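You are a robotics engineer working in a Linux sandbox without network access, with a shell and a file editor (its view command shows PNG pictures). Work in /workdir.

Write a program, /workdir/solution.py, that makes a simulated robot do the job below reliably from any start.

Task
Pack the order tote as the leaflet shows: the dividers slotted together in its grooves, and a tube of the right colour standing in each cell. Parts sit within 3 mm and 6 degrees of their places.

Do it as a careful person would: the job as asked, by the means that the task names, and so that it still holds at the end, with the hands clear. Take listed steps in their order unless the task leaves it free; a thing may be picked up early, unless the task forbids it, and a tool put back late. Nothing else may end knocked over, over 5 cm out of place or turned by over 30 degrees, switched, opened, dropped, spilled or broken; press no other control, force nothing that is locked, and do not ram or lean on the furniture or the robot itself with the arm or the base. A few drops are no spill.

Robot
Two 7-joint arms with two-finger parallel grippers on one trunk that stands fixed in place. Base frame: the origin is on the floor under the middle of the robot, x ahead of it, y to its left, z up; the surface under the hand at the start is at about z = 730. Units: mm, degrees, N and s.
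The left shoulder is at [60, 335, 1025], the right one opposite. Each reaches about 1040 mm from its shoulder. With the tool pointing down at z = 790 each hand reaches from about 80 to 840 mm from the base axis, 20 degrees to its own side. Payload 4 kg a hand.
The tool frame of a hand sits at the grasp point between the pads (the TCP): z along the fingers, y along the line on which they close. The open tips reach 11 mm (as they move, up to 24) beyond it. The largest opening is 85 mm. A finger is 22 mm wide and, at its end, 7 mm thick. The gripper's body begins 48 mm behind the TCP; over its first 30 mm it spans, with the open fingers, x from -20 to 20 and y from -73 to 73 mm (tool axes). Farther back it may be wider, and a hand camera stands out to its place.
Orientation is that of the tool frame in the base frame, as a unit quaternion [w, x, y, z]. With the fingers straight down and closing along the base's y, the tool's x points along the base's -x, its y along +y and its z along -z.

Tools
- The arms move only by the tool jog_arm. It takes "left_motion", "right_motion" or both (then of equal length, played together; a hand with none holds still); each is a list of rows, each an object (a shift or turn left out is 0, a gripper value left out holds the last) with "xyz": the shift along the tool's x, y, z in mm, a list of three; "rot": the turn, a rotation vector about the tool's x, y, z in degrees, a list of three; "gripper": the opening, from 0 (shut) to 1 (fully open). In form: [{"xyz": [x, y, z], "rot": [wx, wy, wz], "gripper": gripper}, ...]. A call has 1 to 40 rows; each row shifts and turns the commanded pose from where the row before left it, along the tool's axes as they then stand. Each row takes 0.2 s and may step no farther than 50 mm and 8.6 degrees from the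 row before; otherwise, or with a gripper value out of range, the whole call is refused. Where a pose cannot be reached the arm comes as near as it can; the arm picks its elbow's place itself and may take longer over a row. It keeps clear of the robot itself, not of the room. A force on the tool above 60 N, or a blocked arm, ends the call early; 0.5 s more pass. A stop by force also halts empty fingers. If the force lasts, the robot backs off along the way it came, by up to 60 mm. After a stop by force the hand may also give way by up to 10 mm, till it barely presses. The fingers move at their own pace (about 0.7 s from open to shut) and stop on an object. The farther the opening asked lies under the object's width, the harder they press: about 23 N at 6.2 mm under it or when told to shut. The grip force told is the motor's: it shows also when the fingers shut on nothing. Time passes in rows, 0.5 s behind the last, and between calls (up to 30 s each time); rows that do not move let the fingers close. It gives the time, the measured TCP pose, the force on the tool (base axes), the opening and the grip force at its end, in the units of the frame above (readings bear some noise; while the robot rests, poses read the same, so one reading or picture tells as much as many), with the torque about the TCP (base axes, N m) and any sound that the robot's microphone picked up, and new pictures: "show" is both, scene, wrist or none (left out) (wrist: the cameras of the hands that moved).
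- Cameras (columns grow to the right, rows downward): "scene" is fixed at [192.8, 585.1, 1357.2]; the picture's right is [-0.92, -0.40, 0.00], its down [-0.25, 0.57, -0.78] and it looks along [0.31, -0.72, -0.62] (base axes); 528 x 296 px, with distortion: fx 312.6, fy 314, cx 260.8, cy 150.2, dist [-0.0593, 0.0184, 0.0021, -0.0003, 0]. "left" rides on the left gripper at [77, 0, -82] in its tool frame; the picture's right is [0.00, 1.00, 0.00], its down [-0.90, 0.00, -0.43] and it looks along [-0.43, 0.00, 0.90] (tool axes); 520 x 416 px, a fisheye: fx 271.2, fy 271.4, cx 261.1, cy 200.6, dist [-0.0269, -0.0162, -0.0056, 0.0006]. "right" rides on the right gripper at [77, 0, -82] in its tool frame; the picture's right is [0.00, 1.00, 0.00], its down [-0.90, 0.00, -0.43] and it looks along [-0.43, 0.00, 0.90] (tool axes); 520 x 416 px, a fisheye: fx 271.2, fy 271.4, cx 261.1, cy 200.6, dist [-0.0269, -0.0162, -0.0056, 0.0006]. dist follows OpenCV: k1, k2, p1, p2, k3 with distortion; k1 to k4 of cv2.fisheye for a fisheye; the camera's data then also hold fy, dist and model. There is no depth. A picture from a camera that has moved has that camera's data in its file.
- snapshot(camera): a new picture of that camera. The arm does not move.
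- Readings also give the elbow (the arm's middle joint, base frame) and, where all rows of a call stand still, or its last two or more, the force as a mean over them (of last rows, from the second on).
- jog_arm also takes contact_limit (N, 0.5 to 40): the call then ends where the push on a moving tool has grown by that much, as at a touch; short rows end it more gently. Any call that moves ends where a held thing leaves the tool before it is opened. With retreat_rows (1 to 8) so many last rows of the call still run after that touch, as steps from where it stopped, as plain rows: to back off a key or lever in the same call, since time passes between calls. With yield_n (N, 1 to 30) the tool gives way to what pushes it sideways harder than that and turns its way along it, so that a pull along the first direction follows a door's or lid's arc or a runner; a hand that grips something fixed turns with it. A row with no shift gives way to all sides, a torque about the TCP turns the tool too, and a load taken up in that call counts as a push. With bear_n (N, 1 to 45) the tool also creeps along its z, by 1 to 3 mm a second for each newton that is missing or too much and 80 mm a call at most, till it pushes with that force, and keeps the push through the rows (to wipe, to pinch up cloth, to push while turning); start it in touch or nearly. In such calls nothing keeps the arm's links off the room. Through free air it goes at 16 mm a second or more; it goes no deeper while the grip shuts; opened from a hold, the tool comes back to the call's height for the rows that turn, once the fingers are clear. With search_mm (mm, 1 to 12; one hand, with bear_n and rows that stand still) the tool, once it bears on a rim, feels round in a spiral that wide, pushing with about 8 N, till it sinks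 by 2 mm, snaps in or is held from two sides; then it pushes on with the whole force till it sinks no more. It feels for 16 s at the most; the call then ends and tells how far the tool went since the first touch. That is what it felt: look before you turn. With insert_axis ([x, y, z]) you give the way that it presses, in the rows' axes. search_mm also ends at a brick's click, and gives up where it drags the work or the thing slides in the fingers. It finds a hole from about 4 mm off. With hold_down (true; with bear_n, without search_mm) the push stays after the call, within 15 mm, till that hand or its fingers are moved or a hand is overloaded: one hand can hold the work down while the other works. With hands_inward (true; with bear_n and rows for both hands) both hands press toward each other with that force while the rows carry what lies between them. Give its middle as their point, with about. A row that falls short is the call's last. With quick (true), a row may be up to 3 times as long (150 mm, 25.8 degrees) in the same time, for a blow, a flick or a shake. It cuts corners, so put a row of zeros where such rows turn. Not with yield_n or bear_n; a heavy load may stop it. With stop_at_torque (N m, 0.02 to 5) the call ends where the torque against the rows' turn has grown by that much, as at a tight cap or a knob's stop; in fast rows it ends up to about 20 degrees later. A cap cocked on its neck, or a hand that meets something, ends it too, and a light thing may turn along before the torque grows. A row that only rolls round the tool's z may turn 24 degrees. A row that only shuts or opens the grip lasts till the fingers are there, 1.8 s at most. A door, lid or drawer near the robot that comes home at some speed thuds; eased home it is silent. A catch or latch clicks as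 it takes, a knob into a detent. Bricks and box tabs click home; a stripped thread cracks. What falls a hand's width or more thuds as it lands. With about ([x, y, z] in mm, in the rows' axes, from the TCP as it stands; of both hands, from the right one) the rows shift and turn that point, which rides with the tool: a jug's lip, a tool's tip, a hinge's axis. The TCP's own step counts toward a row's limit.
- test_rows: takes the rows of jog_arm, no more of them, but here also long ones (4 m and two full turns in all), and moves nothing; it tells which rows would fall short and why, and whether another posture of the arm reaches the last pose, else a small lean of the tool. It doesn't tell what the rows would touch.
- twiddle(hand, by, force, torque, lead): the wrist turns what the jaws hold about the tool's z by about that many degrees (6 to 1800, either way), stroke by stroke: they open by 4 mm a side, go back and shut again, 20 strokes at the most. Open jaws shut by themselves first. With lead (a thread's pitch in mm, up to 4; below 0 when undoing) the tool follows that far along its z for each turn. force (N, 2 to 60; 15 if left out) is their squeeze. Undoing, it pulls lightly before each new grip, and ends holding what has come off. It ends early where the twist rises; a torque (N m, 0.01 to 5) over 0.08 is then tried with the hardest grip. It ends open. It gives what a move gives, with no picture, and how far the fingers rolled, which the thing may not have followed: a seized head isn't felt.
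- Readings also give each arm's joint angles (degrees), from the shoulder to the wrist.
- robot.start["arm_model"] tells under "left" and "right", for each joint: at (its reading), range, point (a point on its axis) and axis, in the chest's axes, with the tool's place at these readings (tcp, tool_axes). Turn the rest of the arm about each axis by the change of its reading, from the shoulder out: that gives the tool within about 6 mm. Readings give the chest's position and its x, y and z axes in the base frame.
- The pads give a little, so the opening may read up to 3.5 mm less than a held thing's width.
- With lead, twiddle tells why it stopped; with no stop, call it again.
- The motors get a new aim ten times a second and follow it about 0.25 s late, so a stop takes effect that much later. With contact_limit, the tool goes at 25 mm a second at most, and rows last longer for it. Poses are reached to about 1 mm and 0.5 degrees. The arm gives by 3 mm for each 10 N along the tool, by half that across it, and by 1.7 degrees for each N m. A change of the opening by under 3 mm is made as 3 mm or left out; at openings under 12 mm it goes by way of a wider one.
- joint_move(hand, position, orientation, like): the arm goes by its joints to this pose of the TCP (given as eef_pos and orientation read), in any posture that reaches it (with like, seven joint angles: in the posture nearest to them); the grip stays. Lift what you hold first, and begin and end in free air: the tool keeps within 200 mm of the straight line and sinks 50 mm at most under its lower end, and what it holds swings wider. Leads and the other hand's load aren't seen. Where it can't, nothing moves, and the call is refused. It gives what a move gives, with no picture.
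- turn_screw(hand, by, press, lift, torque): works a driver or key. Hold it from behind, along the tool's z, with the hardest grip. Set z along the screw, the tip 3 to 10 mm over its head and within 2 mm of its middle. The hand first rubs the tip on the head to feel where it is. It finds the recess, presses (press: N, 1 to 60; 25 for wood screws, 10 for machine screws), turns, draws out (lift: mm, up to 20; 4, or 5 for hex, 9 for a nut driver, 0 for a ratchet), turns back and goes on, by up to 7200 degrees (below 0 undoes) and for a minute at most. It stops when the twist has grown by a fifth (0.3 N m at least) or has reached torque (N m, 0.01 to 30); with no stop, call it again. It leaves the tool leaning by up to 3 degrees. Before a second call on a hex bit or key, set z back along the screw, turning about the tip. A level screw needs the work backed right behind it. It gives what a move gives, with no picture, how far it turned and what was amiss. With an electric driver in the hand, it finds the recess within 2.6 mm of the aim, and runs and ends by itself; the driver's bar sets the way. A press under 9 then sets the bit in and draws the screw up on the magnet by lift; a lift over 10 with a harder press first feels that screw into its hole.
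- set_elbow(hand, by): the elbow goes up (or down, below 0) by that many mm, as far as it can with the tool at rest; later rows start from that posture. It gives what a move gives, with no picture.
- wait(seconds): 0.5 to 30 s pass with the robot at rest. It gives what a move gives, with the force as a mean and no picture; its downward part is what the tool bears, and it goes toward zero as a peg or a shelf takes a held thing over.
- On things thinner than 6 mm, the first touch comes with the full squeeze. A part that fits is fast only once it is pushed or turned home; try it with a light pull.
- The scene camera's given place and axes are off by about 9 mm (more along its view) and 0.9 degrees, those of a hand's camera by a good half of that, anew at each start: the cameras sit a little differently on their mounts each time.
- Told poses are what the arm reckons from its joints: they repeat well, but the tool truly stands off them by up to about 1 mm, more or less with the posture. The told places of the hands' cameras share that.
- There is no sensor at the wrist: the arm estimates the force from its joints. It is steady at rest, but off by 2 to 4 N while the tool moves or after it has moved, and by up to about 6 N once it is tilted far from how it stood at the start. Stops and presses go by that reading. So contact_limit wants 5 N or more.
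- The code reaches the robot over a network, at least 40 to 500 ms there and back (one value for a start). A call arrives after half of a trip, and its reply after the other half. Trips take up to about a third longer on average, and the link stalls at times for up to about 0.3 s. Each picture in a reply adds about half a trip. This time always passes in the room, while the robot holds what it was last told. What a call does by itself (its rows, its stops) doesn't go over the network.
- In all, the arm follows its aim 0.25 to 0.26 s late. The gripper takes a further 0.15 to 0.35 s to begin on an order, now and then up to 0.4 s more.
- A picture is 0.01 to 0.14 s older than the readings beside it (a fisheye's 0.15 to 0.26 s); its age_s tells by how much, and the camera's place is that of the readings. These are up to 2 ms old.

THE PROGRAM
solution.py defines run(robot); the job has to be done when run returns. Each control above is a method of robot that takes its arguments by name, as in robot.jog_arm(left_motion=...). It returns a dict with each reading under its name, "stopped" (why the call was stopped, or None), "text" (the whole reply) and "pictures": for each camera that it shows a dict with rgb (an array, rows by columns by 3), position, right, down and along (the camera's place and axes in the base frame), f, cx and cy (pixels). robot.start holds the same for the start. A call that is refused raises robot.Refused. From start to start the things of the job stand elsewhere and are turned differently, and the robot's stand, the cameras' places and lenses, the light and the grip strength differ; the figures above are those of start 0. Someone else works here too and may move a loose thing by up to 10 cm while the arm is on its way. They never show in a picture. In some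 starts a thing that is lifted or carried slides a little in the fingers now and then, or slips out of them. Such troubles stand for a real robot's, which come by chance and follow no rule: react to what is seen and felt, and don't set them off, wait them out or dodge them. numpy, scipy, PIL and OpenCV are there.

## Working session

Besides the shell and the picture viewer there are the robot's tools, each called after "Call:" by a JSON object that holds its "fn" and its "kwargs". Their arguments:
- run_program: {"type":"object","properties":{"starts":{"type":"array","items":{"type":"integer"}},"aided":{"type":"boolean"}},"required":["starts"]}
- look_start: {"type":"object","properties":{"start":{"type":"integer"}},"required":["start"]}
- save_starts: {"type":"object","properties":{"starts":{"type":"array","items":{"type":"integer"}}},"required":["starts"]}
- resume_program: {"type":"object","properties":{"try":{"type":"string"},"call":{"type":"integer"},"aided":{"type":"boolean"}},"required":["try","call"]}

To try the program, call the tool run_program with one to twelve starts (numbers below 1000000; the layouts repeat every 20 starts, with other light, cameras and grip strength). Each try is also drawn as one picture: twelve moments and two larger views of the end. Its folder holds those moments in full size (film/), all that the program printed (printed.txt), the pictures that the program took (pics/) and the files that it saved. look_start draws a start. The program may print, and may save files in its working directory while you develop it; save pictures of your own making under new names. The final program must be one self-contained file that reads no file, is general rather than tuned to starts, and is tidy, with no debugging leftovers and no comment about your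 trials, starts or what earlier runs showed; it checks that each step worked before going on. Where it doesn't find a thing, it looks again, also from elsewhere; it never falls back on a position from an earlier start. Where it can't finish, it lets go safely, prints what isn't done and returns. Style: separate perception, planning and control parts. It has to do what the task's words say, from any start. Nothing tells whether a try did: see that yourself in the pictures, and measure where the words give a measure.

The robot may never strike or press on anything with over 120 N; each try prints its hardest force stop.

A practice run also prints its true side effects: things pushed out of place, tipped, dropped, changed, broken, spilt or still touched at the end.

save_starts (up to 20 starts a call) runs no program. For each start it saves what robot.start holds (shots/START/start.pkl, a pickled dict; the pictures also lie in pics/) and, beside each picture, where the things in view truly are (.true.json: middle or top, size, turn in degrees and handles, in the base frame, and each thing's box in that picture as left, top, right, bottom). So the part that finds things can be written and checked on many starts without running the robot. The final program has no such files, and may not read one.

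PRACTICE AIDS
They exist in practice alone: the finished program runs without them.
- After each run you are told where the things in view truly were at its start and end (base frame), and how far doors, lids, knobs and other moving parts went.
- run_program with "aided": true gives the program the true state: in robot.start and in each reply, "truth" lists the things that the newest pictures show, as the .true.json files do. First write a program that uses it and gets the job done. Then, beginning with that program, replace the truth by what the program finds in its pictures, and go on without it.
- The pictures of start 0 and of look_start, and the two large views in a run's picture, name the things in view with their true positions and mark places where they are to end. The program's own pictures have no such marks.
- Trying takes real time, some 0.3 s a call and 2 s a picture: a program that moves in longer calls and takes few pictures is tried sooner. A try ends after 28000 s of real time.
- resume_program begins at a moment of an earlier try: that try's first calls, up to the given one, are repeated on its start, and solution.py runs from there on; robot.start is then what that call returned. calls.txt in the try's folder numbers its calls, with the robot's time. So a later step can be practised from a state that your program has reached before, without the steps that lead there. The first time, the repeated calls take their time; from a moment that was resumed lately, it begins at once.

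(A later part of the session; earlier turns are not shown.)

View /workdir/viz/a.png

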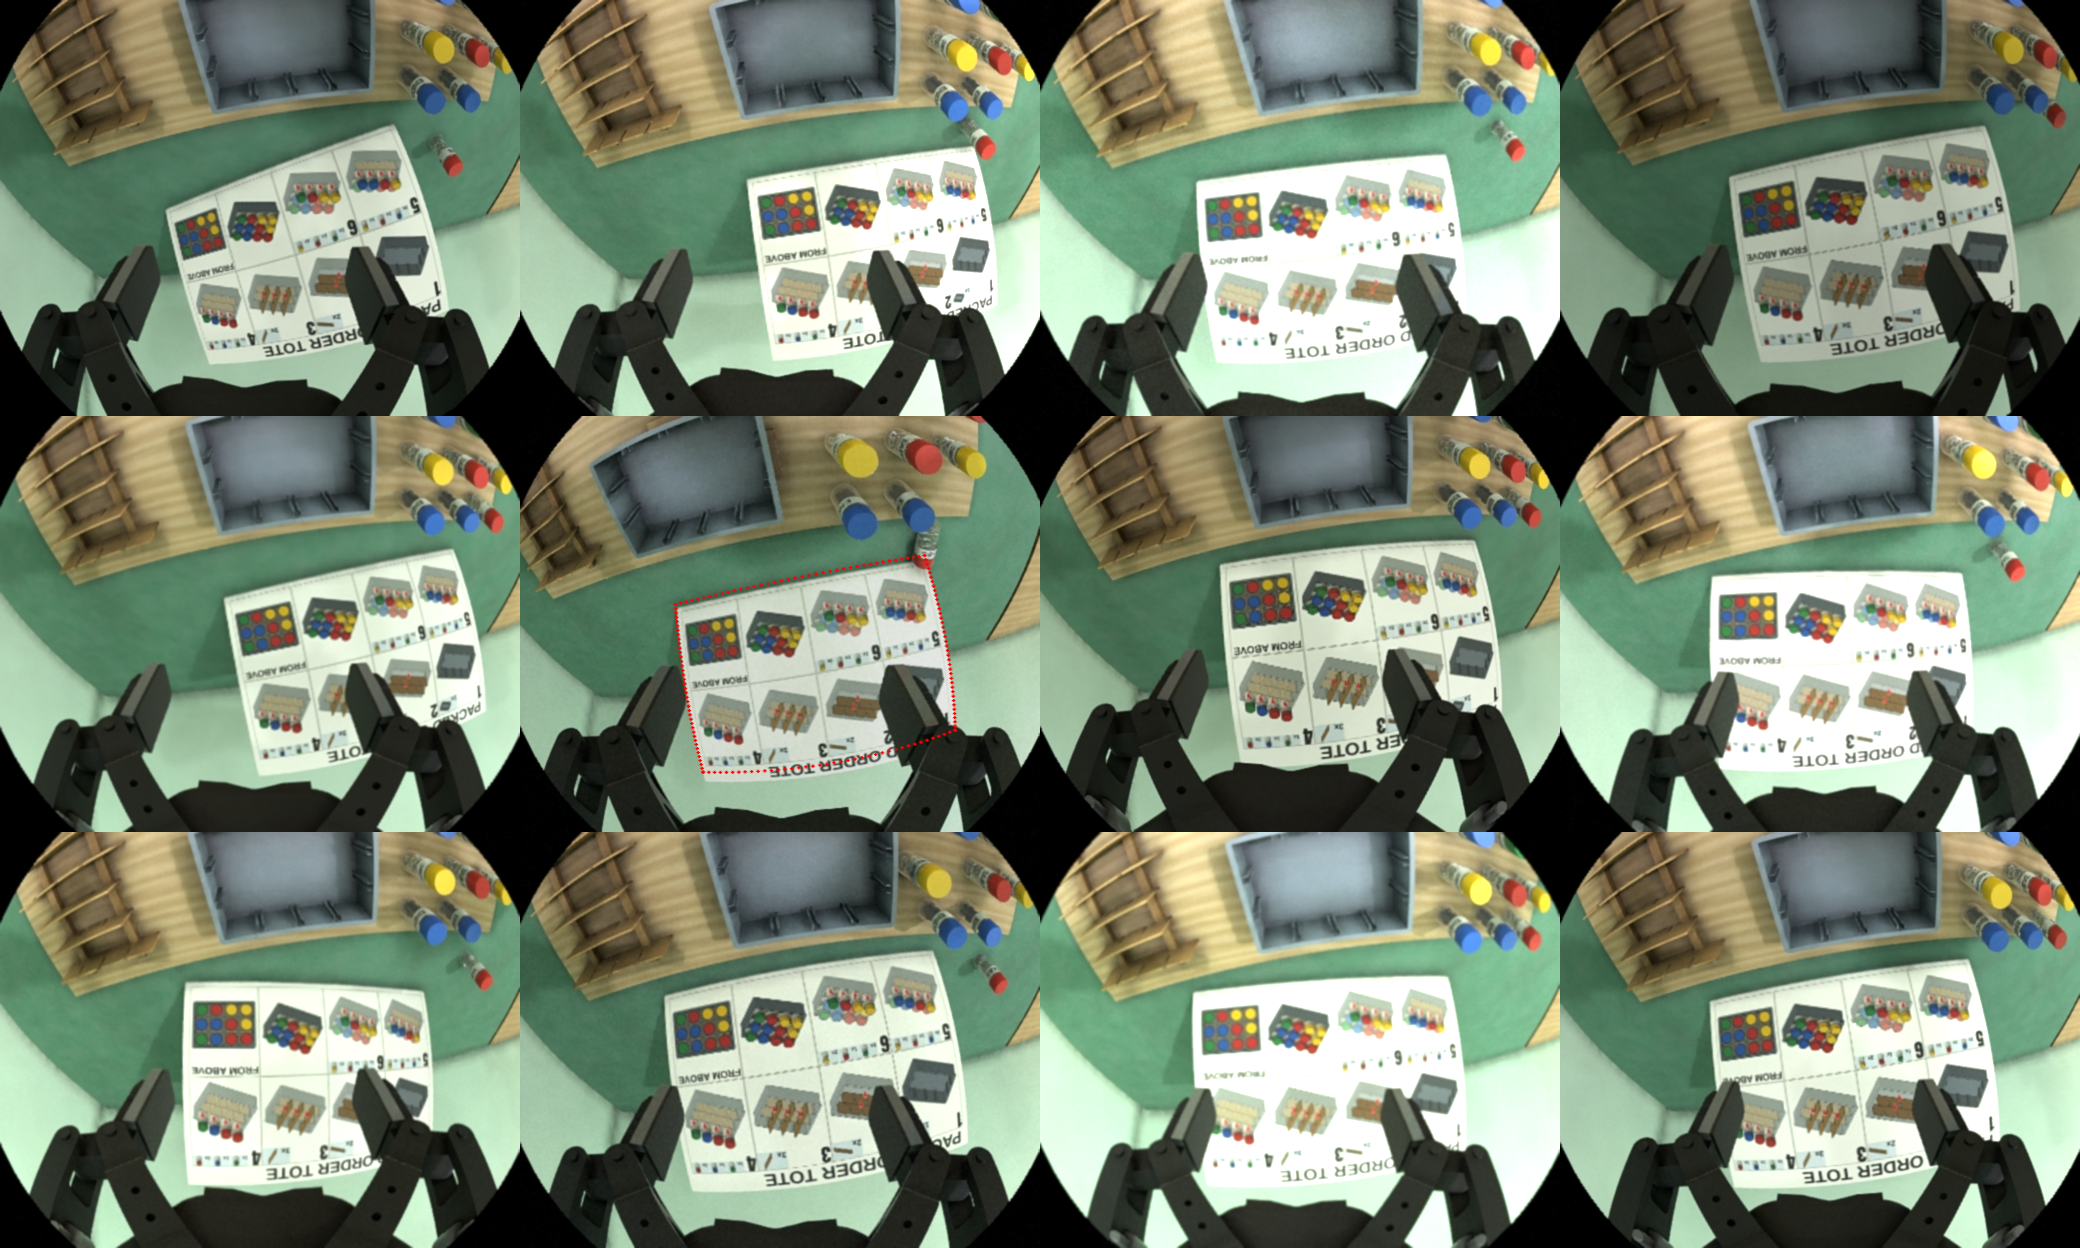

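```bash
cd /workdir; ls; ls src dev; wc -l src/*.py
```

```text
__pycache__
dev
pics
runs
shots
solution.py
src
start0
viz
dev:
ba.py
ba2.py
base.py
build.sh
cal9.pkl
geo.py
harness.py
lab.py
mont.py
proto.py
proto2.py
stub.py
survey.py
t1.py
t_tubes.py
truth.py

src:
00_head.py
05_parts.py
10_geometry.py
20_views.py
21_tote.py
22_tubes.py
23_leaflet.py
40_arm.py
   14 src/00_head.py
   15 src/05_parts.py
  108 src/10_geometry.py
  198 src/20_views.py
   89 src/21_tote.py
  177 src/22_tubes.py
   83 src/23_leaflet.py
  113 src/40_arm.py
  797 total
```

```bash
cd /workdir; cat src/00_head.py src/05_parts.py src/10_geometry.py src/20_views.py
```

```text
"""Packs the order tote: dividers into its grooves, then a tube into each cell as the leaflet shows.

Units are mm and degrees, in the robot's base frame unless a name says otherwise.
"""
import itertools
from dataclasses import dataclass, field

import cv2
import numpy as np
from scipy import ndimage
from scipy.optimize import least_squares
from scipy.spatial import cKDTree
from scipy.spatial.transform import Rotation

# ----------------------------------------------------------------------------------------------
# The parts
# ----------------------------------------------------------------------------------------------

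TABLE_Z = 730.0
TOTE_INNER, TOTE_OUTER = (61.7, 82.7), (67.6, 88.6)     # half sizes of the rim
TOTE_DEPTH = 50.0
RIM_OVER_BOARD, RIM_OVER_TABLE = 54.0, 63.0
PITCH = 42.0
DIVIDER_LENGTH = {"long": 162.0, "short": 120.0}
DIVIDER_HEIGHT, DIVIDER_THICKNESS = 48.0, 3.0
TUBE_RADIUS, TUBE_LENGTH = 17.0, 76.0
CAP_RADIUS, CAP_LENGTH = 16.3, 18.5


# ----------------------------------------------------------------------------------------------
# Geometry
# ----------------------------------------------------------------------------------------------

UP = np.array([0.0, 0.0, 1.0])
DOWN = np.diag([-1.0, 1.0, -1.0])


def unit(v):
    v = np.asarray(v, float)
    return v / (np.linalg.norm(v, axis=-1, keepdims=True) + 1e-12)


def turn(vector):
    """Rotation matrix of a rotation vector in degrees."""
    return Rotation.from_rotvec(vector, degrees=True).as_matrix()


def turn_vector(matrix):
    return Rotation.from_matrix(matrix).as_rotvec(degrees=True)


def wrap(angle, period=360.0):
    return (angle + period / 2) % period - period / 2


def heading(v):
    return np.degrees(np.arctan2(v[1], v[0]))


def angle_between(a, b):
    return np.degrees(np.arctan2(np.linalg.norm(np.cross(a, b)), np.dot(a, b)))


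def level(angle):
    """The level unit vector with this heading."""
    return np.array([np.cos(np.radians(angle)), np.sin(np.radians(angle)), 0.0])


class Pose:
    """A rigid frame: its origin p, and its axes as the columns of R."""

    def __init__(self, p, R=None):
        self.p = np.array(p, float)
        self.R = np.eye(3) if R is None else np.array(R, float)

    def __matmul__(self, other):
        return Pose(self.to_world(other.p), self.R @ other.R)

    def inverse(self):
        return Pose(-self.p @ self.R, self.R.T)

    def to_world(self, points):
        return np.asarray(points) @ self.R.T + self.p

    def to_local(self, points):
        return (np.asarray(points) - self.p) @ self.R

    def moved(self, shift):
        return Pose(self.p + shift, self.R)

    def at_height(self, z):
        return Pose([self.p[0], self.p[1], z], self.R)

    def gap_to(self, other):
        """Distance and angle to another frame."""
        return np.linalg.norm(self.p - other.p), np.linalg.norm(turn_vector(self.R.T @ other.R))


def tool_pose(point, yaw, lean=(0.0, 0.0, 0.0)):
    """A tool that points down, turned by yaw and then leant by a level rotation vector."""
    return Pose(point, turn(lean) @ turn(yaw * UP) @ DOWN)


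def yaw_and_lean(R):
    lean = unit(np.cross(-UP, R[:, 2])) * angle_between(-UP, R[:, 2])
    return heading((turn(lean).T @ R @ DOWN)[:, 0]), lean


# The hand, in its tool frame.

CAMERA = Pose([77.0, 0.0, -82.0], np.column_stack(
    [[0.0, 1.0, 0.0], unit([-0.9025, 0.0, -0.4307]), unit([-0.4307, 0.0, 0.9025])]))
FULL_OPENING = 85.0


def finger_reach(opening):
    """How far the tips stand beyond the TCP: they advance on an arc as they shut."""
    return np.sqrt(57.5 ** 2 - (opening / 2 - 5.7) ** 2) - 33.0


def hand_prisms(opening):
    """The hand as convex prisms: (half width along x, outline in y and z)."""
    h, tip = opening / 2, finger_reach(opening)
    elbow = (55.0 + 7.0 * h / 42.5, tip - 88.0 - 10.0 * h / 42.5)
    finger = [
        (11.0, [(h, tip), (h + 7, tip), (h + 9, tip - 38), (h, tip - 38)]),
        (14.0, [(h, tip - 36), (h + 8, tip - 18), (h + 31, tip - 46), (h + 31, tip - 57), (h, tip - 50)]),
        (20.0, [(h + 1, tip - 40), (h + 12, tip - 38), (22.0, -80.0), (6.0, -78.0)]),
        (19.0, [(h + 20, tip - 47), (h + 31, tip - 48), (elbow[0] + 6, elbow[1]), (28.0, -88.0)])]
    mirrored = [(x, [(-y, z) for y, z in outline]) for x, outline in finger]
    return finger + mirrored + [(32.0, [(-40.0, -66.0), (40.0, -66.0), (42.0, -95.0), (-42.0, -95.0)])]


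def prism_corners(half_width, outline):
    return np.array([(x, y, z) for x in (-half_width, half_width) for y, z in outline])


# ----------------------------------------------------------------------------------------------
# Perception: views and edge fitting
# ----------------------------------------------------------------------------------------------

BRIGHT = np.array([1.0, 1.0, 1.0]) / 3
BLUISH = np.array([-0.7, 0.0, 0.7])


def ramp(value, low, high):
    return np.clip((value - low) / (high - low), 0, 1)


def chroma(rgb):
    """Redness and yellowness, whatever the brightness."""
    red, green, blue = np.moveaxis(rgb + 2, -1, 0)
    total = red + green + blue
    return (red - green) / total, ((red + green) / 2 - blue) / total


def cap_colours(rgb):
    """For each cap colour, how surely each pixel has it."""
    a, b = chroma(cv2.GaussianBlur(rgb, (0, 0), 0.8))
    lit = ramp(rgb.max(-1), 25, 40)
    vivid = np.maximum(ramp(b, 0.19, 0.23), ramp(b, 0.085, 0.115) * ramp(rgb[..., 1], 155, 185))
    return {"red": lit * ramp(a - 0.5 * b, 0.025, 0.065),
            "blue": lit * ramp(-b, 0.07, 0.11),
            "green": lit * ramp(-a, 0.075, 0.105) * ramp(b + 0.22 * a, -0.003, 0.009),
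            "yellow": lit * ramp(b - 2.8 * a, 0.025, 0.06) * ramp(a, -0.05, -0.025) * vivid}


class HandCamera:
    """What is learnt about a hand's camera: its true place on the hand and its colour cast."""

    def __init__(self):
        self.mount = CAMERA
        self.gain = np.ones(3, np.float32)


class View:
    """A fisheye picture with the pose of the hand that took it."""

    def __init__(self, picture, tcp, opening, camera):
        u, _, vt = np.linalg.svd(np.column_stack([picture["right"], picture["down"], picture["along"]]))
        self.tool = Pose(tcp, u @ vt @ CAMERA.R.T)
        self.camera, self.opening = camera, opening
        self.focal = np.array([picture["f"], picture.get("fy", picture["f"])])
        self.centre = np.array([picture["cx"], picture["cy"]])
        self.lens = np.r_[np.asarray(picture["dist"], float)[3::-1], 1.0]
        self.raw = cv2.GaussianBlur(np.asarray(picture["rgb"], np.float32), (0, 0), 0.7)
        self.refresh()

    def refresh(self):
        """Takes over the camera's present calibration."""
        self.pose = self.tool @ self.camera.mount
        self.rgb = self.raw * self.camera.gain
        self.caps = cap_colours(self.rgb)
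        lit = ndimage.binary_fill_holes(cv2.blur(self.raw.max(2), (5, 5)) > 9)
        v, u = np.indices(lit.shape)
        clear = (lit & (np.hypot(u - self.centre[0], v - self.centre[1]) < 272)).astype(np.uint8)
        for prism in hand_prisms(self.opening):
            corners = self.project(self.tool.to_world(prism_corners(*prism)))
            cv2.fillConvexPoly(clear, cv2.convexHull(corners.astype(np.int32)), 0)
        margin = 31 if self.camera.mount is CAMERA else 9
        self.clear = cv2.erode(clear, np.ones((margin, margin), np.uint8)).astype(np.float32)
        self.clear[:3] = self.clear[-3:] = self.clear[:, :3] = self.clear[:, -3:] = 0

    def project(self, points, pose=None):
        q = (pose or self.pose).to_local(points)
        radius = np.hypot(q[..., 0], q[..., 1]) + 1e-9
        angle = np.minimum(np.arctan2(radius, q[..., 2]), 1.25)
        scale = angle * np.polyval(self.lens, angle ** 2) / radius
        return q[..., :2] * scale[..., None] * self.focal + self.centre

    def rays(self, pixels):
        q = (np.asarray(pixels, float) - self.centre) / self.focal
        radius = np.linalg.norm(q, axis=-1, keepdims=True) + 1e-9
        angle = radius
        for _ in range(8):
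            angle = radius / np.polyval(self.lens, angle ** 2)
        return np.concatenate([q * np.sin(angle) / radius, np.cos(angle)], -1) @ self.pose.R.T

    def on_plane(self, pixels, point, normal=UP):
        rays = self.rays(pixels)
        return self.pose.p + rays * ((point - self.pose.p) @ normal / (rays @ normal))[..., None]

    def sees(self, points):
        return sample(self.clear, self.project(points)) > 0.99


def sample(image, pixels):
    """The image's values at any array of pixel places; zero outside of it."""
    flat = np.asarray(pixels, np.float32).reshape(-1, 2)
    padded = np.zeros((-(-max(len(flat), 1) // 4096) * 4096, 2), np.float32)
    padded[:len(flat)] = flat
    values = cv2.remap(image, padded.reshape(-1, 4096, 2), None, cv2.INTER_LINEAR)
    return values.reshape(len(padded), -1)[:len(flat)].reshape(np.shape(pixels)[:-1] + image.shape[2:])


def plane_grid(frame, half_x, half_y, pitch):
    """Points of a frame's x-y plane, indexed by x and then y."""
    x, y = np.meshgrid(np.arange(-half_x, half_x + 1e-6, pitch), np.arange(-half_y, half_y + 1e-6, pitch),
                       indexing="ij")
    return frame.to_world(np.stack([x, y, np.zeros_like(x)], -1))


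@dataclass
class Edges:
    """Points on a thing's edges in its own frame. The colour mix should rise toward one side."""

    points: np.ndarray
    tangents: np.ndarray
    toward: np.ndarray
    mix: np.ndarray

    @staticmethod
    def line(start, end, toward, mix, spacing=5.0):
        start, end = np.asarray(start, float), np.asarray(end, float)
        count = max(2, int(np.linalg.norm(end - start) / spacing) + 1)
        return Edges(np.linspace(start, end, count), *(np.tile(v, (count, 1)) for v in
                                                        (unit(end - start), np.asarray(toward, float), mix)))

    @staticmethod
    def join(parts):
        return Edges(*(np.vstack(column) for column in zip(*(vars(part).values() for part in parts))))

    def where(self, keep):
        return Edges(*(column[keep] for column in vars(self).values()))


@dataclass
class Match:
    """Where a view shows a thing's edge points: pixels on the edges, their normals, and how many were sought."""

    view: View
    points: np.ndarray
    pixels: np.ndarray
    normals: np.ndarray
    sought: int

    def misfit(self, pose, camera_pose=None):
        return ((self.view.project(pose.to_world(self.points), camera_pose) - self.pixels) * self.normals).sum(1)


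def match_edges(view, pose, edges, reach, least=0.035):
    """Looks across each edge point, up to reach pixels, for the colour step that it should make."""
    edges = edges.where(view.sees(pose.to_world(edges.points)))
    pixels = view.project(pose.to_world(edges.points))
    along = unit(view.project(pose.to_world(edges.points + 0.3 * edges.tangents)) - pixels)
    normals = along[:, ::-1] * [-1.0, 1.0]
    side = ((view.project(pose.to_world(edges.points + 0.3 * edges.toward)) - pixels) * normals).sum(1)
    normals *= np.where(side < 0, -1.0, 1.0)[:, None]
    offsets = np.arange(-reach - 1.5, reach + 1.51, 0.5)
    spots = (pixels[:, None, None] + offsets[:, None, None] * normals[:, None, None]
             + np.arange(-2.0, 2.1)[:, None] * along[:, None, None])
    colours = sample(view.rgb, spots).mean(2)
    profile = (colours * edges.mix[:, None]).sum(2) / (colours.mean((1, 2))[:, None] + 10)
    step, offsets = profile[:, 4:] - profile[:, :-4], offsets[2:-2]
    peaks = (step[:, 1:-1] >= step[:, :-2]) & (step[:, 1:-1] > step[:, 2:])
    merit = np.where(peaks, step[:, 1:-1] * (1 - 0.5 * (offsets[1:-1] / reach) ** 2), 0)
    best, rows = merit.argmax(1) + 1, np.arange(len(pixels))
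    before, top, after = (step[rows, best + k] for k in (-1, 0, 1))
    shift = offsets[best] + 0.25 * (before - after) / np.minimum(before - 2 * top + after, -1e-9)
    found = merit[rows, best - 1] > least
    return Match(view, edges.points[found], (pixels + shift[:, None] * normals)[found], normals[found], len(pixels))


def nudged(pose, change):
    """A pose shifted and turned about its own origin, both in base axes."""
    return Pose(pose.p + change[:3], turn(change[3:]) @ pose.R)


SHIFT = np.eye(6)[[0, 1]]
SLIDE = np.eye(6)[[0, 1, 5]]
SLIDE_AND_RISE = np.eye(6)[[0, 1, 2, 5]]
ANY_MOVE = np.eye(6)


def fit_pose(views, outline, pose, freedom, reaches=(6, 4, 2.5)):
    """Moves a thing within its freedom till outline(view, pose) lies on the views' edges.

    Gives the pose and the share of the edge points in sight that bear it out.
    """
    for reach in reaches:
        matches = [match_edges(view, pose, outline(view, pose), reach) for view in views]

        def misfit(at):
            return np.concatenate([match.misfit(at) for match in matches])

        for scale in (reach / 2, reach / 3, reach / 4):
            errors = misfit(pose)
            slopes = np.column_stack([(misfit(nudged(pose, 0.05 * move)) - errors) / 0.05 for move in freedom])
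            weighted = slopes.T / (1 + (errors / scale) ** 2)
            change = np.linalg.solve(weighted @ slopes + 0.3 * np.eye(len(freedom)), -weighted @ errors)
            pose = nudged(pose, change @ freedom)
    sought = sum(match.sought for match in matches)
    return pose, np.count_nonzero(np.abs(misfit(pose)) < 1.0) / max(sought, 12)
```

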